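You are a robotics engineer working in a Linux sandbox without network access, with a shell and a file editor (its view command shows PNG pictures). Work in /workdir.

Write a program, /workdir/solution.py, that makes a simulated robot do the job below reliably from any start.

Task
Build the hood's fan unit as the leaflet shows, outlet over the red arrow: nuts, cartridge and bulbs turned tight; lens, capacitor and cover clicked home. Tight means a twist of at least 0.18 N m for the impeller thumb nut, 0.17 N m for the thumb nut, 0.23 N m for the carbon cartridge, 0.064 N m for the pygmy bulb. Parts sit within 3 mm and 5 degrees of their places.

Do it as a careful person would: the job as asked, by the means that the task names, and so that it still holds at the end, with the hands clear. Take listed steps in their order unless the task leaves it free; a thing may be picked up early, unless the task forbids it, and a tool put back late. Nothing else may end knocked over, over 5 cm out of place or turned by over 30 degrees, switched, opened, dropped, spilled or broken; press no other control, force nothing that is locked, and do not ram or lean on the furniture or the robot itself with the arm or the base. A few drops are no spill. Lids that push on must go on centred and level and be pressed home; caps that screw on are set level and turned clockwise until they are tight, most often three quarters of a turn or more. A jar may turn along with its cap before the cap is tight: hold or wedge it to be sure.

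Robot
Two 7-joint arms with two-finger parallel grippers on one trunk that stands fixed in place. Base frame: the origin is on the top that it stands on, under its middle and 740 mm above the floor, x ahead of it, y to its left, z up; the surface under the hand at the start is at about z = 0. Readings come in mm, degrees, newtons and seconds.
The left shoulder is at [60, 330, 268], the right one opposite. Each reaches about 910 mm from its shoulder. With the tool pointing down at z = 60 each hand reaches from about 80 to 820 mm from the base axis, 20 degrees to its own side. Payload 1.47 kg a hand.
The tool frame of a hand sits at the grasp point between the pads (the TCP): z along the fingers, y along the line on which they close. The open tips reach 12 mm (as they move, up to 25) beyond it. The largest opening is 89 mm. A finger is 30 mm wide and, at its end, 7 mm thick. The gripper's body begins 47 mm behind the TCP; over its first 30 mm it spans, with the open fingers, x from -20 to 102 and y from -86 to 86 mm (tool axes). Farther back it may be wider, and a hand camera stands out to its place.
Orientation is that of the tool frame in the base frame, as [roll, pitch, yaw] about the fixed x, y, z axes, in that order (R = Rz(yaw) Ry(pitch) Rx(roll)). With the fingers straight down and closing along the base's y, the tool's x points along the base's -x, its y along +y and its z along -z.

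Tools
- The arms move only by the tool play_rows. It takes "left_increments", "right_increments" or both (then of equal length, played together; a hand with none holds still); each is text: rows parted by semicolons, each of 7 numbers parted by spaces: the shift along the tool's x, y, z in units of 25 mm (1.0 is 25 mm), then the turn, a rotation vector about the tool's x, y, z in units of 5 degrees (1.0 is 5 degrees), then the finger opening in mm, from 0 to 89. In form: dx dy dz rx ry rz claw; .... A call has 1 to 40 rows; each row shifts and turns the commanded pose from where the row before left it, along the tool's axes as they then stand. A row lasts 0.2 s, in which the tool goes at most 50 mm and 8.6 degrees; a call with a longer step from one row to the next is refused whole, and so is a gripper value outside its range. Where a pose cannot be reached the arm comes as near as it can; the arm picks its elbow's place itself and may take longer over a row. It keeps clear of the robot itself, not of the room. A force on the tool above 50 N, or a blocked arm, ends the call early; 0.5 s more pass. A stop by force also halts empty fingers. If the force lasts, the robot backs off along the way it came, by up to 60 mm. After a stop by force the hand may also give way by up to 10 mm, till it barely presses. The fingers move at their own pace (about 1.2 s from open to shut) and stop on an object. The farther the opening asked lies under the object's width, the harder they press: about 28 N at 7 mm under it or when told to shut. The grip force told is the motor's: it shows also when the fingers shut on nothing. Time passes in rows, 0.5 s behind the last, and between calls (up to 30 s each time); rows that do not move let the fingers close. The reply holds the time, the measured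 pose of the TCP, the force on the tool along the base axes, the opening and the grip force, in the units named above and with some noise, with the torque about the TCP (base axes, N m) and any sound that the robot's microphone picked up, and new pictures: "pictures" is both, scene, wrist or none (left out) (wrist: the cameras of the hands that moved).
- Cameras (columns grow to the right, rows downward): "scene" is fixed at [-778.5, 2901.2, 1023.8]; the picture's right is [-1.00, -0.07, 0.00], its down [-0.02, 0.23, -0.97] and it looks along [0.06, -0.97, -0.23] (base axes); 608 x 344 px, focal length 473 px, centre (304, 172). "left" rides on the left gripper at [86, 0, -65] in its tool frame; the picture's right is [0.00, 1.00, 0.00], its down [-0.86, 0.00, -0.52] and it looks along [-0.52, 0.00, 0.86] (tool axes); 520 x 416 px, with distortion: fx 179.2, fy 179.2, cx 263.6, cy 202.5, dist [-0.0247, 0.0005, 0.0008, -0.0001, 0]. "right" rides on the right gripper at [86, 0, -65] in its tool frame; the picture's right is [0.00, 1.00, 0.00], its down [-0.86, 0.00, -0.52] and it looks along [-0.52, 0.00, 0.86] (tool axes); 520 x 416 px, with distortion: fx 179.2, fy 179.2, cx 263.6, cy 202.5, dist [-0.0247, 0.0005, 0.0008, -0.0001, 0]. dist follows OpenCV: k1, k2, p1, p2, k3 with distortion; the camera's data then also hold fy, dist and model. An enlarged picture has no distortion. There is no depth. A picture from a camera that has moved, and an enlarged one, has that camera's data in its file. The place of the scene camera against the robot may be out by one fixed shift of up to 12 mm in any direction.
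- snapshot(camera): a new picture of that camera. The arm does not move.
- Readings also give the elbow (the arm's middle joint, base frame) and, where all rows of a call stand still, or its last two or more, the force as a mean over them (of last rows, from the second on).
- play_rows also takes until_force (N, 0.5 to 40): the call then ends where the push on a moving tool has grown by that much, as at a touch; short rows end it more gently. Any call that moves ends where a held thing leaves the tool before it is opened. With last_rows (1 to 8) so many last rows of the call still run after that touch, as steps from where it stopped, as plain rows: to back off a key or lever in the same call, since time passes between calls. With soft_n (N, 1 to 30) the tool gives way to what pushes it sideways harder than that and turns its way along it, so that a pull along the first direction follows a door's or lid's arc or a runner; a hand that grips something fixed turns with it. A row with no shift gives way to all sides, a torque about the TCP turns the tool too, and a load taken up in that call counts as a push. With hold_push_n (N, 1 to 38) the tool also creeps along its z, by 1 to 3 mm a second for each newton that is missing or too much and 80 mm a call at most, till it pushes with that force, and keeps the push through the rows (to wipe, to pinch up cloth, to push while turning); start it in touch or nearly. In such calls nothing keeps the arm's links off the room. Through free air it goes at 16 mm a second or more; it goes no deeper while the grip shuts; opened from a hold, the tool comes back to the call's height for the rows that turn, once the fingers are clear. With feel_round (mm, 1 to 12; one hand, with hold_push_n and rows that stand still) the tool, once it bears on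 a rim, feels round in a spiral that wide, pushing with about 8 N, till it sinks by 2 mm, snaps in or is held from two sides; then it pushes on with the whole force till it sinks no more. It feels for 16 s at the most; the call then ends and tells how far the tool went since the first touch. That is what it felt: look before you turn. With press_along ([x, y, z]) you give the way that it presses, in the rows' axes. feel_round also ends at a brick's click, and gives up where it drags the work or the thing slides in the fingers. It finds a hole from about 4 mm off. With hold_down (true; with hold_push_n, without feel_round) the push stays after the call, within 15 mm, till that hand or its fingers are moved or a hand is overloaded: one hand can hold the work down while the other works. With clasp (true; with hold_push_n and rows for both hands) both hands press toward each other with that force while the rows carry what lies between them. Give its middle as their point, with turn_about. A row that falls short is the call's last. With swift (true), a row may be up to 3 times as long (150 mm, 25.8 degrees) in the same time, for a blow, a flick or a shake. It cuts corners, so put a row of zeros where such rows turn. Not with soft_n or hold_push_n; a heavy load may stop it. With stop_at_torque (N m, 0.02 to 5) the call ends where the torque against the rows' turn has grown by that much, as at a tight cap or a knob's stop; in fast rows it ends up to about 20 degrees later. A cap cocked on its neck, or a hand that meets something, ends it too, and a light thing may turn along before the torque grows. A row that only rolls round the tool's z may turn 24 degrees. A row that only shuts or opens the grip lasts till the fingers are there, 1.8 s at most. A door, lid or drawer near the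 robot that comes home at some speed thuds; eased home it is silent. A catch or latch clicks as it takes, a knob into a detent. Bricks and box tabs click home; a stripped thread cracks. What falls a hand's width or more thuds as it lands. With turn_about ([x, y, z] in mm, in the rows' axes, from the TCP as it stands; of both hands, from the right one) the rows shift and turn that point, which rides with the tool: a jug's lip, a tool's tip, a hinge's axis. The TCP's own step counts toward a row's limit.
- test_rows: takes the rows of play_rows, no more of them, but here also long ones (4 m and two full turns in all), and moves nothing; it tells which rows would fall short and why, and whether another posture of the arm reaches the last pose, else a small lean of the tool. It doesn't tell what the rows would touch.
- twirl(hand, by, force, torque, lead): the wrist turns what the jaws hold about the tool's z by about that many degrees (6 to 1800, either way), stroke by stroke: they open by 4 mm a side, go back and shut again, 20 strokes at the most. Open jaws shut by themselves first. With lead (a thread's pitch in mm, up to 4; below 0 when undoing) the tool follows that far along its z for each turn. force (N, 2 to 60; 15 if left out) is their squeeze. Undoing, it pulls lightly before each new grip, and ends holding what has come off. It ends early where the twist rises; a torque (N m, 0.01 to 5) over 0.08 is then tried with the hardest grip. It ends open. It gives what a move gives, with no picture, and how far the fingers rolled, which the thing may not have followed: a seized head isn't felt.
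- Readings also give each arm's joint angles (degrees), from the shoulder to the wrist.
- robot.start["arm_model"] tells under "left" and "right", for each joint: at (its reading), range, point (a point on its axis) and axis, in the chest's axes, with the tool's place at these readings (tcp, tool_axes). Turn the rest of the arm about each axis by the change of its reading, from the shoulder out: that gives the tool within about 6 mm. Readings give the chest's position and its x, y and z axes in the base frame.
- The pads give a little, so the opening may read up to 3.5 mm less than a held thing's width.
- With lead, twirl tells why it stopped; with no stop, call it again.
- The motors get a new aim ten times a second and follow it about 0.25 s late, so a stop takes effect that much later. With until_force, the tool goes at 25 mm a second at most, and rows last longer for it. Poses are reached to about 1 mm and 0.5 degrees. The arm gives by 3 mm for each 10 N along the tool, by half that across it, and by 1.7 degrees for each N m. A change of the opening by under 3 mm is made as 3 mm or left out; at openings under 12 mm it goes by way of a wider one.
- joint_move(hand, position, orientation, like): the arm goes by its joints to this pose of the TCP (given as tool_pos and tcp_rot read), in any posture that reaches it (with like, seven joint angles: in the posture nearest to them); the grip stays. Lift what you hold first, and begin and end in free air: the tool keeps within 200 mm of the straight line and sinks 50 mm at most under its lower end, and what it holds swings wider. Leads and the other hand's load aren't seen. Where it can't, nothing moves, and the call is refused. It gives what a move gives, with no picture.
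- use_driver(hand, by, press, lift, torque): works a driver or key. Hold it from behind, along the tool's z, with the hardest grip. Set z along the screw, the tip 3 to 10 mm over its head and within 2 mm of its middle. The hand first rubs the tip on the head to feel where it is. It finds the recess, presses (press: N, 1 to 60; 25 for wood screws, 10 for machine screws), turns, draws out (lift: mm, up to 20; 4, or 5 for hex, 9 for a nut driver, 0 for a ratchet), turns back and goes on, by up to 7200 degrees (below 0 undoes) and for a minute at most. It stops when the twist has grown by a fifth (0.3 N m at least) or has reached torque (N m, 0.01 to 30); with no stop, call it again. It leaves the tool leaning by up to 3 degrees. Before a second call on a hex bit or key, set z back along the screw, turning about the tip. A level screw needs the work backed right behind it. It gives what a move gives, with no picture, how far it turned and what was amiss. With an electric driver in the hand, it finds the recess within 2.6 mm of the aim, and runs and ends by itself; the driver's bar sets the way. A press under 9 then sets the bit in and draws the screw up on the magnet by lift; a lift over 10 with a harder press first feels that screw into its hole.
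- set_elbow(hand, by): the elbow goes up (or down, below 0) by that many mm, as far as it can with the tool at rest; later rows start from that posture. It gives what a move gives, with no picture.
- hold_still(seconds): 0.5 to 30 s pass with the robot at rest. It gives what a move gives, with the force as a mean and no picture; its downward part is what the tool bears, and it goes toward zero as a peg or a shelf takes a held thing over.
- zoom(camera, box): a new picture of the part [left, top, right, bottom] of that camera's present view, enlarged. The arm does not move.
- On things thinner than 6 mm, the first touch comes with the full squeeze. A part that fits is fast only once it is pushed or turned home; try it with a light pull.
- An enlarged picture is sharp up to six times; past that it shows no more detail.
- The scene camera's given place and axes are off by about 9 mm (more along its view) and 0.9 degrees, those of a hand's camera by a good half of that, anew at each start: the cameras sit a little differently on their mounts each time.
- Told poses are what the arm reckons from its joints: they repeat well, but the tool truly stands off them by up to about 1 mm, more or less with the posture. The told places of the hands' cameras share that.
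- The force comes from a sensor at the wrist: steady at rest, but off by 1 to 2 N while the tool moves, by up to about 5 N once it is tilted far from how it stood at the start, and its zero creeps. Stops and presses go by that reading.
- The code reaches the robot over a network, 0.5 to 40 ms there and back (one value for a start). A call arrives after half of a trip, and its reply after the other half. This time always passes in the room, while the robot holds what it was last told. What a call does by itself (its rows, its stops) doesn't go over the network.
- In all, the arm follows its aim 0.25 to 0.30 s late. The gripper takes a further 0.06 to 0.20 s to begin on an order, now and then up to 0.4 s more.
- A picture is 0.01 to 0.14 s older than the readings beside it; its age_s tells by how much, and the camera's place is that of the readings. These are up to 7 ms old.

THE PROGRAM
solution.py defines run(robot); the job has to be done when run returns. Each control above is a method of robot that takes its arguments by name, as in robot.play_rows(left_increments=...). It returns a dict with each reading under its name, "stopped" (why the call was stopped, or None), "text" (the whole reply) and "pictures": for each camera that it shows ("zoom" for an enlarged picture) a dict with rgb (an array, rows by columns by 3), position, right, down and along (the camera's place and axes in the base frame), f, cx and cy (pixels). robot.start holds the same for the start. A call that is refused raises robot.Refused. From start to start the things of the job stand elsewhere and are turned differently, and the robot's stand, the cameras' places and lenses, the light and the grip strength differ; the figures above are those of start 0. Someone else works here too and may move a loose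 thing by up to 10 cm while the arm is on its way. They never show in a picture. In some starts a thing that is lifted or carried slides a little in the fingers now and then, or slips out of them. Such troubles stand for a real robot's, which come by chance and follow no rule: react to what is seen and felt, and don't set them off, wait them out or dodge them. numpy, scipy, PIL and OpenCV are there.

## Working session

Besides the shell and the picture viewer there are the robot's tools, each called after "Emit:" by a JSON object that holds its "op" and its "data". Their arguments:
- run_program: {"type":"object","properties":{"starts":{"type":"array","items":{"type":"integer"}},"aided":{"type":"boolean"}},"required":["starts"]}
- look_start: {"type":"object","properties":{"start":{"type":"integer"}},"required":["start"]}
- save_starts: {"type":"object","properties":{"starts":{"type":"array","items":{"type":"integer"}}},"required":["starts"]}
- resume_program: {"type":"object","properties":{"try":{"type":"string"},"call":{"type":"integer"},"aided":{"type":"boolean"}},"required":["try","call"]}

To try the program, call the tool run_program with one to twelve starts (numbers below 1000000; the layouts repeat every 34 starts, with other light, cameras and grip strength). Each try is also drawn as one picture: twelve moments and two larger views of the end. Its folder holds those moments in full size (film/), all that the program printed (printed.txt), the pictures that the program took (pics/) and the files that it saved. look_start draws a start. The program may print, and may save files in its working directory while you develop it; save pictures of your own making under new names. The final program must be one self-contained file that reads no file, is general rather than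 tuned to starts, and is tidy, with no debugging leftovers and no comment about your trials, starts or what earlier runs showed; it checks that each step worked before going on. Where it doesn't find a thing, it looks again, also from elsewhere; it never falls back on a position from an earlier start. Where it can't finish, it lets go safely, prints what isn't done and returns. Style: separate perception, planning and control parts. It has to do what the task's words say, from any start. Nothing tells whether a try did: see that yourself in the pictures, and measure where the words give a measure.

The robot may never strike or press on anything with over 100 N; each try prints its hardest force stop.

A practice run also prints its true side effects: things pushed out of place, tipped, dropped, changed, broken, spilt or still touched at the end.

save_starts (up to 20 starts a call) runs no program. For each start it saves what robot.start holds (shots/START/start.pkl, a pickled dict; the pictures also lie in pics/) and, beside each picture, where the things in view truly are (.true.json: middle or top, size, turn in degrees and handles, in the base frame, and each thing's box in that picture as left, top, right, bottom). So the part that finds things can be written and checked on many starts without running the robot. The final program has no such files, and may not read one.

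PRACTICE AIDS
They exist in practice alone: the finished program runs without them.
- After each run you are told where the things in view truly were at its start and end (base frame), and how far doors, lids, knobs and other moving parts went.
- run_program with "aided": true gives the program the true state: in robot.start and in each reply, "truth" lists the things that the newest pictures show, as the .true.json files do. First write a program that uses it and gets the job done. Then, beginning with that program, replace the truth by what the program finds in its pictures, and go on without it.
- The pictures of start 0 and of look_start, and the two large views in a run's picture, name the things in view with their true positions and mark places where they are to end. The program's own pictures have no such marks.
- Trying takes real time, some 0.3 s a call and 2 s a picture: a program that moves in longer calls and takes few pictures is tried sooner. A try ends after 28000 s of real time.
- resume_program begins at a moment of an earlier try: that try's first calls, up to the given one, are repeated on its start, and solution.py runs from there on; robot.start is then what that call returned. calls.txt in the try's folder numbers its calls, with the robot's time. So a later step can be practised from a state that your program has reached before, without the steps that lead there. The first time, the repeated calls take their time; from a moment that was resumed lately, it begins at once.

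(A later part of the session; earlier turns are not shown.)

```bash
cd /workdir && cat src/c_perception.py
```

```text
# =============================================================================
# Perception: fitting the models' edges to pictures
# =============================================================================

HUES = {"wood": (0, 0), "beige": (-0.11, -0.12), "grey": (-0.18, -0.25), "blue": (-0.5, -0.62),
        "yellow": (0.02, 0.62), "orange": (0.4, 0.12), "red": (0.55, -0.2)}   # red-green and green-blue, from the wood's


@dataclass
class Eye:
    """What has been learnt about a hand's camera."""
    mount: np.ndarray = field(default_factory=pose)                                # how it sits off its told place
    wood: np.ndarray = field(default_factory=lambda: np.array([0.18, 0.29]))       # the table's hue in its pictures

    def learn_wood(self, pictures):
        hues = np.concatenate([picture.hues()[::5, ::5, :2].reshape(-1, 2) for picture in pictures])
        for reach in (0.16, 0.1, 0.06):
            self.wood = np.median(hues[np.linalg.norm(hues - self.wood, axis=1) < reach], axis=0)


class Picture:
    """An undistorted picture. `blinds` are the parts of the robot that may stand in its way."""

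    def __init__(self, data, eye, blinds):
        u, _, v = np.linalg.svd(np.array([data["right"], data["down"], data["along"]]).T)
        self.told = pose(data["position"], u @ v)
        self.eye, self.blinds = eye, blinds
        self.rgb, self.focal = np.asarray(data["rgb"]), data["f"]
        self.centre = np.array([data["cx"], data["cy"]]) - 0.5
        self.size = np.array(self.rgb.shape[1::-1])

    @property
    def camera(self):
        return self.told @ self.eye.mount

    @cached_property
    def tones(self):
        return cv2.GaussianBlur(np.sqrt(self.rgb.astype(np.float32) / 255 + 0.01), (0, 0), 0.9)

    def hues(self):
        """Red against green, green against blue, and brightness, as logarithms."""
        r, g, b = cv2.split(np.log(cv2.GaussianBlur(self.rgb.astype(np.float32), (0, 0), 1.2) + 6))
        return np.dstack([r - g, g - b, (r + g + b) / 3])

    @cached_property
    def colours(self):
        """A mask for each named colour."""
        hues = self.hues()
        nearest = np.argmin([np.sum((hues[..., :2] - np.float32(self.eye.wood + hue)) ** 2, -1) for hue in HUES.values()], 0)
        masks = {name: nearest == i for i, name in enumerate(HUES)}
        light = hues[..., 2] - np.median(hues[masks["wood"], 2] if masks["wood"].mean() > 0.05 else hues[..., 2] - 0.3)
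        masks["dark"] = masks["grey"] & (light < -0.3) | (nearest < 3) & (light < -0.55)
        masks["pale"] = (masks["grey"] + 0.5 * masks["beige"]) * (light > -0.35)
        masks["table"] = masks["wood"] + 0.5 * masks["beige"]
        masks["any"] = np.ones_like(masks["wood"])
        return {name: np.uint8(255.0 * mask) for name, mask in masks.items()}

    def meet(self, pixels, height):
        """Where the rays through some pixels come down to a height."""
        rays = np.c_[(pixels - self.centre) / self.focal, np.ones(len(pixels))] @ self.camera[:3, :3].T
        return self.camera[:3, 3] + rays * (self.camera[2, 3] - height) / np.maximum(-rays[:, 2:], 0.1)

    def uncovered(self, things):
        """A mask of the pixels that show none of the things."""
        grid = np.stack(np.meshgrid(*(np.arange(2, size, 5) for size in self.size)), -1)
        ground = self.meet(grid.reshape(-1, 2), 0.0)
        free = np.ones(len(ground), bool)
        for thing in things:
            free[free] = ~thing.hides(ground[free], self.camera[:3, 3], 2.0)
        return cv2.resize(np.uint8(255 * free.reshape(grid.shape[:2])), tuple(self.size), interpolation=cv2.INTER_NEAREST)

    def project(self, points):
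        """Pixels and depths of points in the base frame."""
        local = apply(inverse(self.camera), points)
        depth = local[..., 2]
        return local[..., :2] / np.maximum(depth, 1.0)[..., None] * self.focal + self.centre, depth

    def shows(self, points, others=(), margin=1.0):
        """Which points lie in the picture, with neither the robot nor one of `others` in front."""
        pixels, depth = self.project(points)
        shown = (depth > 20) & (pixels > 3).all(1) & (pixels < self.size - 4).all(1)
        for thing in (*self.blinds, *others):
            if not thing.part.shape.clear and shown.any():
                shown[shown] = ~thing.hides(points[shown], self.camera[:3, 3], margin)
        return shown

    def edge_peaks(self, pixels, normals, reach, count=4):
        """Offsets and strengths of the strongest edges along each normal."""
        steps = np.arange(-reach - 1, reach + 1.01, 0.5)
        tangents = normals[:, ::-1] * [-1, 1]
        profile = 0
        for aside in (-1.5, 0, 1.5):
            grid = (pixels[:, None] + steps[:, None] * normals[:, None] + aside * tangents[:, None]).astype(np.float32)
            profile = profile + cv2.remap(self.tones, grid, None, cv2.INTER_LINEAR, None, cv2.BORDER_REPLICATE) / 3
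        slope = np.linalg.norm(profile[:, 2:] - profile[:, :-2], axis=2)
        before, here, after = slope[:, :-2], slope[:, 1:-1], slope[:, 2:]
        strengths = np.where((here > before) & (here >= after), here, 0)
        offsets = steps[2:-2] + 0.25 * (before - after) / np.minimum(before - 2 * here + after, -1e-9)
        best = np.argsort(-strengths, axis=1)[:, :count]
        return np.take_along_axis(offsets, best, 1), np.take_along_axis(strengths, best, 1)


def visible_edges(picture, things, others):
    """Points and tangents, in the base frame, of the edges of `things` that the picture should show."""
    eye, found = picture.camera[:3, 3], []
    for thing in things:
        points, tangents = thing.part.shape.edges(apply(inverse(thing.frame), eye))
        points, tangents = apply(thing.frame, points), tangents @ thing.frame[:3, :3].T
        shown = picture.shows(points, others)
        shown &= np.linalg.norm(np.cross(tangents, unit(points - eye)), axis=1) > 0.3
        for blind in things:
            if not blind.part.shape.clear and shown.any():
                shown[shown] = ~blind.hides(points[shown], eye, -0.15)
        found.append((points[shown], tangents[shown]))
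    return np.concatenate([f[0] for f in found]), np.concatenate([f[1] for f in found])


@dataclass
class Fit:
    motion: np.ndarray   # takes the things from where they were thought to be to where they are seen
    support: float       # share of the expected edge points that were found
    points: int          # number of expected edge points


LEVEL = np.array([1.0, 1.0, 0.0, 0.0, 0.0, 0.0])
YAW = np.array([0.0, 0.0, 0.0, 0.0, 0.0, 1.0])
FAINTNESS = 0.75   # share of a clear thing's edges that show at best
FINE = (1.2, 0.8, 0.5, 0.4, 0.3, 0.3)
COARSE = (7, 6, 5, 4, 3, 2, *FINE)
SEARCH = (6, 5, 4, 3, 2.5, 2, 1.5, 1.2, 1.2)


def fit_edges(pictures, things, pivot, freedom, spreads=FINE, others=(), mount_freedom=np.zeros(6)):
    """Move `things` as one body until their edges lie on those in the pictures.

    `freedom` tells by how much they may be off along and about the axes of `pivot`, and
    `mount_freedom` the same for the camera. Edges are sought within each of `spreads` in turn.
    """
    sigma = np.maximum(np.r_[freedom, mount_freedom], 1e-4)
    state, mount, edges = np.zeros(12), pictures[0].eye.mount, {}
    motion, found, expected = pose(), 0, 0
    for step, spread in enumerate(spreads):
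        normal, pull = np.diag(sigma ** -2.0), -state * sigma ** -2.0
        moved, found, expected = motion @ pivot, 0, 0
        for picture in pictures:
            if step in (0, len(spreads) - 4):
                points, tangents = visible_edges(picture, [Thing(t.part, motion @ t.frame) for t in things], others)
                edges[picture] = apply(inverse(motion), points), tangents @ motion[:3, :3]
            points, tangents = apply(motion, edges[picture][0]), edges[picture][1] @ motion[:3, :3].T
            if len(points) < 3:
                continue
            camera = picture.camera
            pixels, depth = picture.project(points)
            normals = unit(picture.project(points + 0.1 * tangents)[0] - pixels)[:, ::-1] * [-1, 1]
            scale = picture.focal / np.maximum(depth, 20)
            window = np.maximum(0.6 * spread * scale, 0.8)
            offsets, strengths = picture.edge_peaks(pixels, normals, int(min(40, 2.5 * window.max() + 1)))
            weights = np.minimum(strengths, 0.04) * (strengths > 0.008) * np.exp(-0.5 * (offsets / window[:, None]) ** 2)
            total = weights.sum(1)
            error = (weights * offsets).sum(1) / (total + 1e-9)
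            weight = 0.2 * total / (total + 0.01) / window ** 2
            outward = np.einsum("ij,ij->i", normals, pixels - picture.centre) / picture.focal
            gradient = np.c_[normals, -outward] * scale[:, None] @ camera[:3, :3].T
            jacobian = np.hstack([sign * block @ frame[:3, :3] for sign, frame in ((1, moved), (-1, camera))
                                  for block in (gradient, np.radians(np.cross(points - frame[:3, 3], gradient)))])
            normal += jacobian.T @ (jacobian * weight[:, None])
            pull += jacobian.T @ (weight * error)
            found, expected = found + np.sum(total > 0.008), expected + len(points)
        state += np.linalg.solve(normal, pull) * (1.3 if spread > 1 else 1.0)
        motion = pivot @ twist(state[:6]) @ inverse(pivot)
        if mount_freedom.any():
            pictures[0].eye.mount = mount @ twist(state[6:])
    return Fit(motion, found / max(expected, 1) / (FAINTNESS if things[0].part.shape.clear else 1), expected)


# =============================================================================
# Perception: finding things on the table
# =============================================================================

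CELL, STOREY, HIGHEST_CHARTED = 3.0, 6.0, 135.0


def spread_out(points, count):
    """So many of the points, each as far as can be from those before it."""
    chosen, distance = [], np.linalg.norm(points - points.mean(0), axis=1) + 1e6
    while len(chosen) < min(count, len(points)):
        chosen.append(points[distance.argmax()])
        distance = np.minimum(distance, np.linalg.norm(points - chosen[-1], axis=1))
    return np.array(chosen)


@lru_cache(maxsize=None)
def template(part, rest):
    """A part at rest, from above: points that show each of its colours, and points just outside its outline."""
    back, surface = inverse(part.rests[rest]), apply(part.rests[rest], part.shape.surface)
    step, margin = 1.0 + part.shape.reach / 200, 5.0 + part.shape.reach / 40
    axes = [np.arange(low - 2 * margin, high + 2 * margin, step) for low, high in zip(surface.min(0)[:2], surface.max(0))]
    tops = np.stack(np.meshgrid(*axes, [0.0]), -1)[:, :, 0]
    for z in np.arange(1, surface[:, 2].max(), 2 * step):
        tops[part.shape.distance(apply(back, (tops * [1, 1, 0] + z * Z).reshape(-1, 3))).reshape(tops.shape[:2]) < 0, 2] = z
    depth = step * ndimage.distance_transform_edt(tops[..., 2])
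    gap, nearest = ndimage.distance_transform_edt(tops[..., 2] == 0, step, return_indices=True)
    tops[..., 2] = tops[(*nearest, 2)]
    low = tops[..., 2] < HIGHEST_CHARTED
    main, *others = part.colours
    flat = tops.reshape(-1, 3)
    inside = {main: np.r_[spread_out(tops[low & (depth > 1.9) & (depth < 5)], 32), spread_out(tops[low & (depth > 2.9)], 16)]}
    for colour in others:
        points = flat[part.shape.solids[part.colours[colour]].distance(apply(back, flat)) < -0.1]
        inside[colour] = spread_out(points[points[:, 2] > points[:, 2].max() - 1], 16)
    return inside, spread_out(tops[low & (np.abs(gap - margin) < step)], 36)


class Chart:
    """The table from above: which share of the pictures shows a colour at each cell and height.

    `table` and `region` are pairs of corners. Neither the known things count, nor the room beyond the table.
    """

    def __init__(self, pictures, table, region=None):
        self.pictures, self.table, self.border = pictures, np.array(table, float), 90
        low, high = np.clip(table if region is None else region, *table)
        self.corner = low - self.border * CELL
        self.size = ((high - low) / CELL).astype(int) + 2 * self.border + 1
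        self.masks = [picture.uncovered(picture.blinds) for picture in pictures]
        self.known, self.counts = [], {}

    def add(self, things):
        self.masks = [mask & picture.uncovered(things) for picture, mask in zip(self.pictures, self.masks)]
        self.known, self.counts = [*self.known, *things], {}

    def places(self, cells):
        return self.corner + CELL * np.asarray(cells)

    def cells(self, places):
        return np.round((places[..., :2] - self.corner) / CELL).astype(int).clip(0, self.size - 1)

    def count(self, colour, storey):
        """The colour's share at each cell; for "any", whether the cell is seen."""
        if (colour, storey) not in self.counts:
            total, seen, height = np.zeros(self.size, np.float32), np.zeros(self.size, np.float32), storey * STOREY
            for picture, mask in zip(self.pictures, self.masks):
                eye, view = picture.camera[:3, 3], picture.meet(picture.size * [[0, 0], [0, 1], [1, 0], [1, 1]], height)
                table = self.table + (eye[:2] - self.table) * height / eye[2]
                low, high = self.cells(np.clip([view.min(0)[:2], view.max(0)[:2]], *table))
                if (high > low).all() and eye[2] > height + 20:
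                    lens = np.c_[np.diag([picture.focal, picture.focal, 0])[:, :2], [*picture.centre, 1]]
                    plane = np.c_[CELL * np.eye(4)[:, [1, 0]], [*self.places(low), height, 1]]
                    for sums, image in ((total, picture.colours[colour] & mask), (seen, mask)):
                        sums[low[0]:high[0], low[1]:high[1]] += cv2.warpPerspective(
                            image, lens @ inverse(picture.camera)[:3] @ plane, tuple((high - low)[::-1]),
                            flags=cv2.INTER_LINEAR | cv2.WARP_INVERSE_MAP)
            self.counts[colour, storey] = total / np.maximum(seen, 255)
        return self.counts[colour, storey]

    def shares(self, colour, points, cells):
        """The colour's share at each of the points, as seen from each of the cells."""
        offsets = np.round(points[:, :2] / CELL).astype(int) @ [self.size[1], 1]
        storeys = np.round(points[:, 2] / STOREY).astype(int)
        return np.array([self.count(colour, storey).take(cells + offset) for offset, storey in zip(offsets, storeys)])

    def wooden_top(self):
        """Two corners of the largest stretch of wood."""
        wood = ndimage.binary_opening(self.count("wood", 0) > 0.5, iterations=3)
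        labels = ndimage.label(wood)[0]
        cells = np.argwhere(labels == np.bincount(labels[wood]).argmax())
        return self.places([cells.min(0) + 2, cells.max(0) - 2])

    def guesses(self, part, rest, floor, count):
        """The poses at which the colours best match a part in this rest, with their scores."""
        def shown(colour, points, unseen):
            return self.shares(colour, points, live) + unseen * (1 - self.shares("any", points, live))

        inside, ring = template(part, rest)
        main, ground = next(iter(inside)), "pale" if floor else "table"
        reach = np.linalg.norm(ring[:, :2], axis=1).max()
        stride = 1 + int(reach / 130)
        grid = np.stack(np.meshgrid(*(np.arange(self.border, size - self.border, stride) for size in self.size)), -1)
        cells = grid.reshape(-1, 2) @ [self.size[1], 1]
        span = 360 / (len(part.symmetry) if abs(part.rests[rest][2, 2]) > 0.9 else 1)
        found = []
        for yaw in np.arange(0, span, np.clip(np.degrees(4.5 / reach), 2, 15)):
            frame = shift(z=floor) @ turn(Z, yaw)
            live = cells[self.shares(main, apply(frame, inside[main][-5:]), cells).mean(0) > 0.3]
            shares = [shown(colour, apply(frame, points), 0.2).mean(0) for colour, points in inside.items()]
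            score = np.prod(shares, 0) ** (1 / len(shares))
            live, score = live[score > 0.3], score[score > 0.3]
            score *= np.max([shown(ground, apply(frame, ring * [1, 1, up]), 0.75) for up in (0, 1)], 0).mean(0) ** 2
            found.append(np.c_[score, self.places(np.transpose(np.divmod(live, self.size[1]))), np.full(len(live), yaw)])
        found, best = np.concatenate(found), []
        while len(best) < count and len(found):
            score, x, y, yaw = found[found[:, 0].argmax()]
            best.append((score, shift(x, y, floor) @ turn(Z, yaw) @ part.rests[rest], (x, y)))
            turned = (np.abs(wrap(found[:, 3] - yaw, span)) > 35) & (sum(math.dist((x, y), b[2]) < reach for b in best) < 4)
            found = found[(np.hypot(found[:, 1] - x, found[:, 2] - y) > 0.8 * reach) | turned]
        return [entry[:2] for entry in best]


def overlap(first, second):
    """Whether two things claim the same part of the table."""
    if np.linalg.norm(first.middle - second.middle) > first.part.shape.reach + second.part.shape.reach:
        return False
    return any((b.part.shape.distance(apply(inverse(b.frame), a.surface())) < 0).mean() > 0.25
               for a, b in ((first, second), (second, first)))


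def locate(pictures, thing, doubt, spreads, others=()):
    """Slide a thing on its floor until it matches the pictures. Returns the fit."""
    pictures = [picture for picture in pictures if picture.shows(thing.surface()[::20]).any()] or pictures[:1]
    spins_freely = thing.part.symmetry is ROUND and abs(thing.frame[2, 2]) > 0.9
    freedom = doubt * LEVEL + YAW * (not spins_freely) * np.degrees(doubt / min(thing.part.shape.reach, 60))
    fit = fit_edges(pictures, [thing], pose(thing.middle), freedom, spreads, others)
    thing.frame = fit.motion @ thing.frame
    return fit


def colour_share(pictures, colour, thing, others):
    """The share of a thing's upper half that shows in a colour; None if it is mostly out of sight."""
    points = thing.surface()
    points = points[points[:, 2] > thing.middle[2]]
    points, seen = points[::1 + len(points) // 150], []
    for picture in pictures:
        columns, rows = np.round(picture.project(points[picture.shows(points, others)])[0].T).astype(int)
        seen.extend(picture.colours[colour][rows, columns] / 255)
    return np.mean(seen) if len(seen) > 0.4 * len(points) else None


def sightings(chart, part, count=1, floor=0.0):
    """Likely places for a part that the known things leave free, as (merit, thing), best first."""
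    tries = 4 * count + 3
    guesses = [guess for rest in range(len(part.rests)) for guess in chart.guesses(part, rest, floor, tries + 4)]
    if part is BULB:
        frames = [thing.frame @ nest for thing in chart.known if thing.part is HOLDER for nest in NESTS]
        guesses += [((colour_share(chart.pictures, "pale", Thing(BULB, frame), chart.known) or 0) ** 2, frame) for frame in frames]
    guesses = [(score, Thing(part, frame)) for score, frame in sorted(guesses, key=lambda guess: -guess[0])]
    guesses = [(score, thing) for score, thing in guesses if not any(overlap(thing, other) for other in chart.known)]
    rated = []
    for score, thing in guesses[:tries]:
        fit = locate(chart.pictures, thing, 4, SEARCH, chart.known)
        rated.append((score * fit.support * fit.points / (fit.points + 8), thing))
    return sorted(rated, key=lambda entry: -entry[0])


def end_hues(picture, thing, others):
    """How far from the wood's toward blue the hue is on the thing's nearer end and on its farther end."""
    shape, hues, found = thing.part.shape, picture.hues(), []
    eye = apply(inverse(thing.frame), picture.camera[:3, 3])
    face = 0.8 * shape.high[:2] * np.stack(np.meshgrid(*[np.linspace(-1, 1, 9)] * 2), -1).reshape(-1, 2)
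    face = face[shape.distance(np.c_[face, np.full(len(face), shape.middle[2])]) < -2.3]
    ends = sorted((0.0, shape.high[2]), key=lambda z: abs(z - eye[2]))
    for z, other in (ends, ends[::-1]):
        points = np.c_[face, np.full(len(face), z)]
        passing = points + (points - eye) * (other - z) / (z - eye[2])
        points = apply(thing.frame, points[(np.abs(passing[:, :2]) > shape.high[:2] + 3).any(1)])
        behind = picture.meet(picture.project(points)[0], 0.0) if shape.clear else points
        columns, rows = np.round(picture.project(points[picture.shows(behind, others, 4.0)])[0].T).astype(int)
        found.append(picture.eye.wood.sum() - np.median(hues[rows, columns, :2].sum(1)) if len(rows) > 12 else np.nan)
    return found


def uprightness(picture, thing, others):
    """From -1 to 1: whether a lens or a capacitor has its top where it is thought to be.

    The lens tints the table more where it is seen through its closed top; the capacitor's top isn't blue.
    """
    facing = unit(picture.camera[:3, 3] - thing.middle) @ thing.frame[:3, 2]
    near, far = end_hues(picture, thing, others)
    top_is_near = (near - far + 0.11) / 0.08 if thing.part.shape.clear else (0.6 - near) / 0.3
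    return np.sign(facing) * np.clip(np.nan_to_num(top_is_near), -1, 1) * (abs(facing) > 0.35)


# =============================================================================
# Perception: what stands where
# =============================================================================

CONVINCING = 0.27        # merit of a sighting
WORK_AREA = 625.0        # how far from the plate parts are sought
NEIGHBOURHOOD = 200.0    # how far from its last place a part is sought first
CLUTTER_HEIGHT = 42.0    # taken for whatever isn't known


class World:
    def __init__(self, fixtures):
        self.fixtures, self.table = fixtures, np.array([(-150, -900), (850, 1100)])
        self.plate, self.loose, self.clutter = None, [], np.empty((0, 3))
        self.mounted = {}   # for each seat, the part's pose in the plate's frame

    def assembly(self):
        mounted = [Thing(seat.part, self.plate.frame @ frame) for seat, frame in self.mounted.items()]
        return [self.plate, *mounted] if self.plate else []

    def things(self, *without):
        return [thing for thing in (*self.assembly(), *self.loose, *self.fixtures) if thing not in without]

    def room(self, *without):
        return Room(np.concatenate([self.clutter, *(thing.surface() for thing in self.things(*without))]))

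    def missing(self):
        """The parts of the stock whose place isn't known, with their number."""
        return Counter({part: count for group in STOCK for part, count in group.items()}) - Counter(
            thing.part for thing in self.things())

    def find_plate(self, pictures):
        self.table = Chart(pictures, self.table).wooden_top()
        found = sightings(Chart(pictures, self.table, self.table + [[150], [-150]]), PLATE)
        log("plate sighted", [(round(m, 2), t.middle.round()) for m, t in found[:2]])
        self.plate = found[0][1] if found else None

    def confirm(self, pictures, thing, doubt, spreads):
        """Refine a thing's place. Returns whether it is there, or None if the pictures don't tell."""
        others, before = self.things(thing), thing.frame
        fit = locate(pictures, thing, doubt, spreads, others)
        bare = colour_share(pictures, "wood", thing, others)
        log("confirm", thing.part.name, (thing.frame - before)[:2, 3], fit.support, fit.points, bare)
        there = None if bare is None else bool(bare < 0.5 and fit.support > 0.36)
        if not there:
            thing.frame = before
        return there

    def review(self, pictures, place=None):
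        """Forget the things that have gone, and search for those that are missing: round a place, or everywhere."""
        middle, reach = (self.plate.middle, WORK_AREA) if place is None else (place, NEIGHBOURHOOD)
        for thing in [thing for thing in self.loose if np.abs(thing.middle - middle)[:2].max() < reach]:
            if self.confirm(pictures, thing, 4, SEARCH) is False:
                self.loose.remove(thing)
        chart = Chart(pictures, self.table, middle[:2] + [[-reach], [reach]])
        chart.add(self.things())
        for group in STOCK:
            missing, found = self.missing(), []
            seen = [entry for part in group if part in missing for entry in sightings(chart, part, missing[part])]
            log("sighted", [(t.part.name, round(float(m), 2), *t.middle[:2].round().tolist()) for m, t in seen if m > 0.2])
            for merit, thing in sorted(seen, key=lambda entry: -entry[0]):
                if merit > CONVINCING and thing.part in self.missing() and not any(overlap(thing, other) for other in found):
                    found.append(thing)
                    self.loose.append(thing)
            chart.add(found)
        if place is None:
            self.clutter = self.unexplained(chart)

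    def unexplained(self, chart):
        """Points that stand for what is on the table but isn't known."""
        odd = ndimage.binary_opening(chart.count("any", 2) - chart.count("table", 2) > 0.7, np.ones((2, 2)))
        places = chart.places(2 * np.argwhere(odd[::2, ::2]))
        known = cKDTree(np.concatenate([thing.surface()[:, :2] for thing in self.things()]))
        places = places[(known.query(places)[0] > 22) & (np.clip(places, *(self.table + [[25], [-25]])) == places).all(1)]
        return np.concatenate([np.c_[places, np.full(len(places), z)] for z in np.arange(CLUTTER_HEIGHT, 0, -14)])
```

```bash
cd /workdir && cat src/d_kinematics.py src/e_planning.py
```

```text
# =============================================================================
# Planning: postures of an arm
# =============================================================================

def rotations(axis, angles):
    """Rotation matrices about one axis for an array of angles."""
    k = np.cross(np.eye(3), axis)
    a = np.radians(angles)[..., None, None]
    return np.eye(3) + np.sin(a) * k + (1 - np.cos(a)) * (k @ k)


def angle_about(axis, source, target):
    """The angle about `axis` that takes `source` nearest to `target`."""
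    across = np.sum(source * target, -1) - (source @ axis) * (target @ axis)
    return np.degrees(np.arctan2(np.cross(source, target) @ axis, across))


def two_turns(first, second, source, target, branch):
    """The angles about two square axes, `second` applied first, that take `source` to `target`."""
    a, b = target @ first, source @ second
    rest = np.sum(source * source, -1) - a ** 2 - b ** 2
    between = (a[..., None] * first + b[..., None] * second
               + (branch * np.sqrt(np.maximum(rest, 0)))[..., None] * np.cross(first, second))
    return angle_about(first, between, target), angle_about(second, source, between), rest > -1e-9


def rotate(matrices, vectors):
    return (matrices @ np.asarray(vectors)[..., None])[..., 0]


class Kinematics:
    """An arm with a ball shoulder, an elbow and a wrist whose last axis is set off."""

    def __init__(self, model, chest):
        self.at, self.limits = np.array(model["at"]), np.array(model["range"])
        self.points, self.axes = apply(chest, model["point"]), unit(np.array(model["axis"]) @ chest[:3, :3].T)
        self.tool = chest @ pose(model["tcp"], np.array(model["tool_axes"]).T)
        self.shoulder = self.points[1]
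        self.wrist_turns = np.arange(self.limits[6, 0] + 5, self.limits[6, 1] - 4, 2.5)

    def joint_points(self, joints):
        """A point on each joint's axis, and last the tool's pose."""
        frame, points = pose(), []
        for point, axis, angle in zip(self.points, self.axes, joints - self.at):
            points.append(apply(frame, point))
            frame = frame @ pose(point) @ turn(axis, angle) @ pose(-point)
        return np.array(points), frame @ self.tool

    def links(self, joints):
        """Points along the middle of the upper arm, with the bulge at its shoulder, and of the forearm."""
        def chain(*knots):
            return np.concatenate([np.linspace(a, b, int(np.linalg.norm(b - a) / 30) + 2) for a, b in zip(knots, knots[1:])])

        points, tool = self.joint_points(joints)
        bulge = rotations(self.axes[0], joints[0] - self.at[0]) @ self.axes[1] * np.sign(self.axes[0, 2])
        upper = chain(points[1], points[1] + 75 * bulge, (points[1] + points[2]) / 2 + 60 * bulge, points[2], points[1])
        return upper, chain(points[3], points[4], apply(tool, [0, 0, -235]))

    def postures(self, tools):
        """The easiest joint angles for each pose of the tool, and their cost (infinite out of reach)."""
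        a, at, shoulder, elbow, wrist = self.axes, self.at, self.shoulder, self.points[3], self.points[4]
        motion = (np.asarray(tools) @ inverse(self.tool))[:, None, None]
        last = rotations(a[6], at[6] - self.wrist_turns)[:, None]
        hand = motion[..., :3, :3] @ last
        centre = rotate(motion[..., :3, :3], self.points[6] + last @ (wrist - self.points[6])) + motion[..., :3, 3]

        upper, fore = shoulder - elbow, wrist - elbow
        radii = np.linalg.norm(np.cross([upper, fore], a[3]), axis=1)
        span = np.sum((centre - shoulder) ** 2, -1) - ((fore - upper) @ a[3]) ** 2
        cosine = (radii @ radii - span) / (2 * radii.prod())
        folded = angle_about(a[3], fore, upper)
        bend = folded - np.sign(folded) * np.degrees(np.arccos(np.clip(cosine, -1, 1)))
        forearm = rotations(a[3], bend)

        from_hand = rotate(np.swapaxes(hand, -1, -2), shoulder - centre)
        from_forearm = rotate(np.swapaxes(forearm, -1, -2), upper) - fore
        roll, nod, met = two_turns(a[4], a[5], from_hand, from_forearm, np.array([-1.0, 1.0]))
        upper_arm = hand @ np.swapaxes(forearm @ rotations(a[4], roll) @ rotations(a[5], nod), -1, -2)

        options = []
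        for branch in (-1.0, 1.0):
            swing, lift, _ = two_turns(a[0], a[1], a[2], upper_arm @ a[2], branch)
            rest = np.swapaxes(rotations(a[0], swing) @ rotations(a[1], lift), -1, -2) @ upper_arm
            spin = angle_about(a[2], a[3], rest @ a[3])
            changes = np.broadcast_arrays(swing, lift, spin, bend, roll, nod, (self.wrist_turns - at[6])[:, None])
            options.append(np.stack(changes, -1))
        middle = self.limits.mean(1)
        joints = middle + wrap(np.stack(options, -2) + at - middle)

        margin = np.minimum(joints - self.limits[:, 0], self.limits[:, 1] - joints)
        reached = (met & (np.abs(cosine) < 0.995))[..., None] & (margin > 4).all(-1)
        elbow_lean = np.abs(upper_arm @ a[3])[..., 2:]
        cost = (np.sum(np.maximum(1 - margin / 25, 0) ** 2, -1) * 4 + 6 * elbow_lean ** 2
                + (joints[..., 2] / 120) ** 2 + (joints[..., 4] / 100) ** 2
                + 40 * np.maximum(-cosine - 0.85, 0)[..., None])
        cost = np.where(reached, cost, np.inf).reshape(len(tools), -1)
        best = np.arange(len(tools)), cost.argmin(1)
        return joints.reshape(len(tools), -1, 7)[best], cost[best]


# =============================================================================
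# Planning: grasps, regrasps and routes
# =============================================================================

HANDS = ("left", "right")
LINK_RADIUS = 55.0
SAFE_HEIGHT = 290.0      # of the TCP, over everything
PASSING_HEIGHT = 45.0    # of whatever is carried, over the table
SURVEY_HEIGHT = 450.0    # of the camera
SURVEYS = [(340, {"right": (-640, -400, -160), "left": (800, 560, 320, 80)}),   # the camera's x, and its y at each stop
           (440, {"right": (-520, -280, -40), "left": (680, 440, 200)})]
SLACK = 9.0              # by how much the fingers open to go round a screwed part
REGRASP_COST = 9.0
EASY_COST = 8.0
SIDE = {"left": 1, "right": -1}
COLUMN = Part("arm base", Shape([Round(64, 0, 16), Round(58, 16, 320)]))
MAST = Part("camera mast", Shape([Round(50, 0, 72), Block((155, 56), 72, 114, (-40, 0)), Round(26, 114, 700, (-50, 0))]))


def downward(yaw, lean=0.0):
    """The tool pointing down with its camera toward `yaw`, leaning back from it by `lean`."""
    return turn(Z, yaw) @ turn(Y, -lean) @ turn(X, 180)


@lru_cache(maxsize=None)
def hand_outline(opening):
    """The hand's corners, and points on its surface about a centimetre apart."""
    shape = hand_shape(opening)[0]
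    return np.concatenate([solid.corners for solid in shape.solids]), thinned(shape.surface, 10)


def thinned(points, step):
    return points[np.unique(np.round(points / step), axis=0, return_index=True)[1]]


class Room:
    """What stands on the table, as points, for questions of clearance."""

    def __init__(self, points):
        self.points, self.tree = points, cKDTree(points)

    def hand_gap(self, tool, opening):
        """The least distance from the hand to anything that rises above its lowest corner."""
        shape = hand_shape(opening)[0]
        lowest = apply(tool, hand_outline(opening)[0])[:, 2].min()
        if lowest < 1.0:
            return 0.0
        local = apply(inverse(tool), self.points[self.points[:, 2] > lowest - 1.0])
        local = local[(local > shape.low - 15).all(1) & (local < shape.high + 15).all(1)]
        return min(shape.distance(local).min(), 15.0) if len(local) else 15.0

    def gap(self, points, most):
        return min(self.tree.query(points, distance_upper_bound=most)[0].min(), points[:, 2].min(), most)

    def free_spots(self):
        """The roomiest places on the right, in the middle and on the left."""
        grid = np.stack(np.meshgrid(np.arange(150, 500, 20.0), np.arange(-500, 700, 20.0)), -1).reshape(-1, 2)
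        score = np.minimum(cKDTree(self.points[:, :2]).query(grid)[0], 130) - 0.05 * np.abs(grid[:, 0] - 380)
        return [grid[np.argmax(np.where((grid[:, 1] >= low) & (grid[:, 1] < high), score, -99))]
                for low, high in ((-500, -200), (-200, 0), (0, 250), (250, 600))]


@dataclass
class Hold:
    """One way to hold a part at one place."""
    hand: str
    grasp: Grasp
    frame: np.ndarray   # the part, spun to where the grasp suits
    cost: float

    @property
    def tool(self):
        return self.frame @ self.grasp.frame


@dataclass
class Sweep:
    """A hand over a screwed part, and the rolls about its own z between which it is free."""
    hand: str
    tool: np.ndarray
    first: float
    last: float
    cost: float

    def roll(self, tool):
        return heading((inverse(self.tool) @ tool)[:2, 0])


def parking(hand):
    """Where a hand waits, with the bulge of its shoulder turned away from the work."""
    return shift(-200, SIDE[hand] * 700, 340) @ downward(SIDE[hand] * 125)


def viewpoint(hand, x, y, z=SURVEY_HEIGHT):
    """The tool's pose that has the camera at this place, looking down and a little toward the middle."""
    tool = downward(SIDE[hand] * 90, 12)
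    return shift(*(np.array([x, y, z]) - apply(tool, CAMERA[:3, 3]))) @ tool


class Planner:
    def __init__(self, kinematics):
        self.kinematics = kinematics
        self.fixtures = [Thing(MAST, pose()), *(Thing(COLUMN, shift(*arm.shoulder[:2])) for arm in kinematics.values())]
        self.idle = {}   # the arm that waits while each hand works
        for hand, other in zip(HANDS, HANDS[::-1]):
            arm = kinematics[other]
            self.idle[hand] = cKDTree(np.concatenate(arm.links(arm.postures([parking(other)])[0][0])))

    def self_gap(self, hand, joints, tool):
        """How far the forearm and the hand keep from the rest of the robot."""
        upper, fore = self.kinematics[hand].links(joints)
        gripper = apply(tool, hand_outline(FULL_OPENING)[1][::4])
        return min(self.idle[hand].query(fore)[0].min() - LINK_RADIUS, self.idle[hand].query(gripper)[0].min(),
                   cKDTree(upper).query(gripper)[0].min()) - LINK_RADIUS

    def spare_room(self, hand, joints, tool, room):
        """How far the arm keeps from the room and from the robot itself."""
        fore = self.kinematics[hand].links(joints)[1]
        return min(room.gap(fore[3:], LINK_RADIUS + 30) - LINK_RADIUS + 8, self.self_gap(hand, joints, tool), 30)

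    def posture_costs(self, hand, tools, room, rise=0.0):
        """What it costs the arm to stand at each pose, and `rise` above it."""
        arm = self.kinematics[hand]
        costs = np.full(len(tools), np.inf)
        near = np.flatnonzero([np.linalg.norm(apply(t, [0, 0, -247]) - arm.shoulder) < 725 for t in tools])
        if len(near):
            tools = np.asarray(tools)[near]
            joints, cost = arm.postures(tools)
            if rise:
                cost = np.maximum(cost, arm.postures(shift(z=rise) @ tools)[1])
            for i in np.flatnonzero(np.isfinite(cost)):
                spare = self.spare_room(hand, joints[i], tools[i], room)
                costs[near[i]] = cost[i] + (8 * (1 - spare / 30) ** 2 if spare > 6 else np.inf)
        return costs

    @staticmethod
    def crowding(room, tool, opening):
        gap = room.hand_gap(tool, opening)
        if gap > 1.5:
            gap = min(gap, room.hand_gap(shift(z=25) @ tool, opening))
        return 12 * (1 - gap / 15) ** 3 if gap > 1.5 else np.inf

    def holds(self, part, frame, room, rise=40.0, grasps=None, hands=HANDS):
        """The best hold for each hand and grasp on a part at this place."""
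        best = {}
        for grasp in grasps or part.grasps:
            frames = [frame @ spin for spin in part.symmetry]
            frames = [f for f in frames if abs((f @ grasp.frame)[2, 1]) < 0.12 and (f @ grasp.frame)[2, 2] < -0.3]
            crowded = np.array([self.crowding(room, f @ grasp.frame, grasp.opening) for f in frames])
            frames, crowded = [f for f, c in zip(frames, crowded) if c < np.inf], crowded[crowded < np.inf]
            for hand in hands if frames else ():
                costs = grasp.cost + crowded + self.posture_costs(hand, [f @ grasp.frame for f in frames], room, rise)
                if costs.min() < np.inf:
                    best[hand, grasp] = Hold(hand, grasp, frames[costs.argmin()], costs.min())
        return best

    def stopovers(self, part, room):
        """The holds at each of the places where a part could be set down on its way."""
        found = []
        for spot, rest in itertools.product(room.free_spots(), part.rests):
            round_part = len(part.symmetry) == len(ROUND) and rest[2, 2] > 0.9
            for yaw in range(0, 1 if round_part else 360, 45):
                frame = shift(*spot) @ turn(Z, yaw) @ rest
                if room.gap(apply(frame, part.shape.surface[::5]) + 12 * Z, 12) >= 11.5:
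                    found.append(self.holds(part, frame, room))
        return found

    def transfer(self, thing, goal, rise, room):
        """The next pick and place toward the goal: two holds, and whether the second is at the goal."""
        picks, goals = self.holds(thing.part, thing.frame, room), self.holds(thing.part, goal, room, rise)
        onward = {key: (hold.cost, hold) for key, hold in goals.items()}

        def cheapest(holds):
            return min([(hold.cost + onward[key][0], i, key) for i, (key, hold) in enumerate(holds.items())
                        if key in onward], default=(np.inf, 0, None))

        if picks and goals and cheapest(picks)[0] > REGRASP_COST + EASY_COST:
            stopovers = self.stopovers(thing.part, room)
            for _ in range(3):
                for holds in stopovers:
                    rest = cheapest(holds)[0] + REGRASP_COST
                    for key, hold in holds.items():
                        if rest + hold.cost < onward.get(key, (np.inf,))[0]:
                            onward[key] = rest + hold.cost, hold
        key = cheapest(picks)[2]
        return key and (picks[key], onward[key][1], onward[key][1] is goals.get(key))

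    def wrist_centred(self, hand, tool):
        """The pose rolled about its own z until the wrist is in the middle of its range."""
        arm = self.kinematics[hand]
        tools = [tool @ turn(Z, roll) for roll in range(0, 360, 30)]
        joints, costs = arm.postures(tools)
        best = np.argmin(costs + np.abs(joints[:, 6]) / 100)
        return tools[best] @ turn(Z, -joints[best, 6] * np.sign(arm.axes[6] @ arm.tool[:3, 2]))

    def sweep(self, hand, tool, opening, room, rise):
        """The widest swing that a hand can make about the tool's z, or None."""
        middle, rolls = self.wrist_centred(hand, tool), np.arange(-150.0, 151.0, 10.0)
        tools = [middle @ turn(Z, roll) for roll in rolls]
        costs = self.posture_costs(hand, tools, room, rise)
        clear = [cost < 2 * EASY_COST and room.hand_gap(tool, opening) > 2.5 for tool, cost in zip(tools, costs)]
        runs = [[i for i, _ in run] for free, run in itertools.groupby(enumerate(clear), lambda pair: pair[1]) if free]
        run = max(runs, key=len, default=[])
        return Sweep(hand, middle, rolls[run[0]], rolls[run[-1]], np.mean(costs[run]) + 60 / len(run)) if len(run) > 4 else None

    def calibration_sweep(self, hand, plate, room):
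        """Where a hand can best turn about itself over the plate."""
        options = []
        for x, y in itertools.product((-110, 0, 110), (-90, 0, 90)):
            sweep = self.sweep(hand, pose(apply(plate.frame, [x, y, 155])) @ downward(0), FULL_OPENING, room, 100)
            if sweep:
                options.append((sweep.cost + np.hypot(x, y) / 100 + max(240 + sweep.first - sweep.last, 0) / 10, sweep))
        return min(options, key=lambda option: option[0], default=(0, None))[1]

    def lookouts(self, target, eyes, room):
        """For each place of the camera that is in reach: the cost, hand and pose that best show `target`."""
        found = []
        for eye in eyes:
            tools = [shift(*(eye - apply(downward(yaw), CAMERA[:3, 3]))) @ downward(yaw) for yaw in range(0, 360, 30)]
            slants = [(lambda p: p[:2] / p[2])(apply(inverse(tool @ CAMERA), target)) for tool in tools]
            tools = [tool for tool, (x, y) in zip(tools, slants)
                     if abs(x) < 0.5 and -0.75 < y < 0.2 and room.hand_gap(tool, FULL_OPENING) >= 15]
            options = [(cost, hand, tool) for hand in HANDS if tools
                       for cost, tool in zip(self.posture_costs(hand, tools, room), tools) if cost < np.inf]
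            found += sorted(options, key=lambda option: option[0])[:1]
        return sorted(found, key=lambda option: option[0])

    def clear_above(self, hand, tool):
        """A pose over `tool` that is high enough to pass everything, drawn away from the other arm as needed."""
        arm = self.kinematics[hand]
        middle = np.array([400, SIDE[hand] * 200])
        for share in np.arange(0, 1.01, 0.1):
            aside = share * (middle - tool[:2, 3])
            above = [shift(*aside, z) @ tool for z in np.arange(max(SAFE_HEIGHT - tool[2, 3], 0), -1, -30)[:4]]
            joints, costs = arm.postures(above)
            best = np.argmax(costs < costs.min() + 3)
            if costs[best] < EASY_COST and self.self_gap(hand, joints[best], above[best]) > 45:
                return above[best]
        return shift(*middle, SAFE_HEIGHT) @ downward(heading(tool[:2, 1]) + 90)

    def route(self, hand, start, joints, end, body, room):
        """Tool poses from `start` to `end`, as low as `body` (points in the tool frame) can pass."""
        arm = self.kinematics[hand]
        if np.linalg.norm(rotation_vector(inverse(start) @ end)) + np.linalg.norm(start[:2, 3] - end[:2, 3]) < 5:
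            return [end]
        steps = np.linspace(joints, arm.postures([end])[0][0], 16)
        headings = np.unwrap([heading(arm.joint_points(q)[1][:2, 1]) for q in steps], period=360)
        swept = headings[-1] - headings[0]
        yaw = swept + wrap(heading(end[:2, 1]) - heading(start[:2, 1]) - swept)
        lean = rotation_vector(inverse(turn(Z, yaw) @ start) @ end)

        ends = np.array([start[:2, 3], end[:2, 3]]) - arm.shoulder[:2]
        count = max(np.linalg.norm(ends[1] - ends[0]) / 15, abs(yaw) / 6, np.linalg.norm(lean) / 6)
        shares = np.linspace(0, 1, int(count) + 2)
        track = ends[0] + shares[:, None] * (ends[1] - ends[0])
        first, last = np.minimum(np.linalg.norm(ends, axis=1), 330)
        least = np.interp(shares, (0, 0.25, 0.75, 1), (first, max(first, last), max(first, last), last))
        track = arm.shoulder[:2] + unit(track) * np.maximum(np.linalg.norm(track, axis=1), least)[:, None]
        level = [shift(*at) @ turn(Z, s * yaw) @ pose(rotation=start[:3, :3]) @ twist(np.r_[0, 0, 0, s * lean])
                 for at, s in zip(track, shares)]
        lowest = PASSING_HEIGHT - min(apply(tool, body)[:, 2].min() for tool in level)
        for height in max(min(start[2, 3], end[2, 3]), lowest) + np.arange(0, 280, 20):
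            path = [shift(z=height) @ tool for tool in level]
            if all(room.gap(apply(tool, body), 16) >= (16 if 0.1 < s < 0.9 else 9) for tool, s in zip(path, shares)):
                return path + [end]
        return None
```

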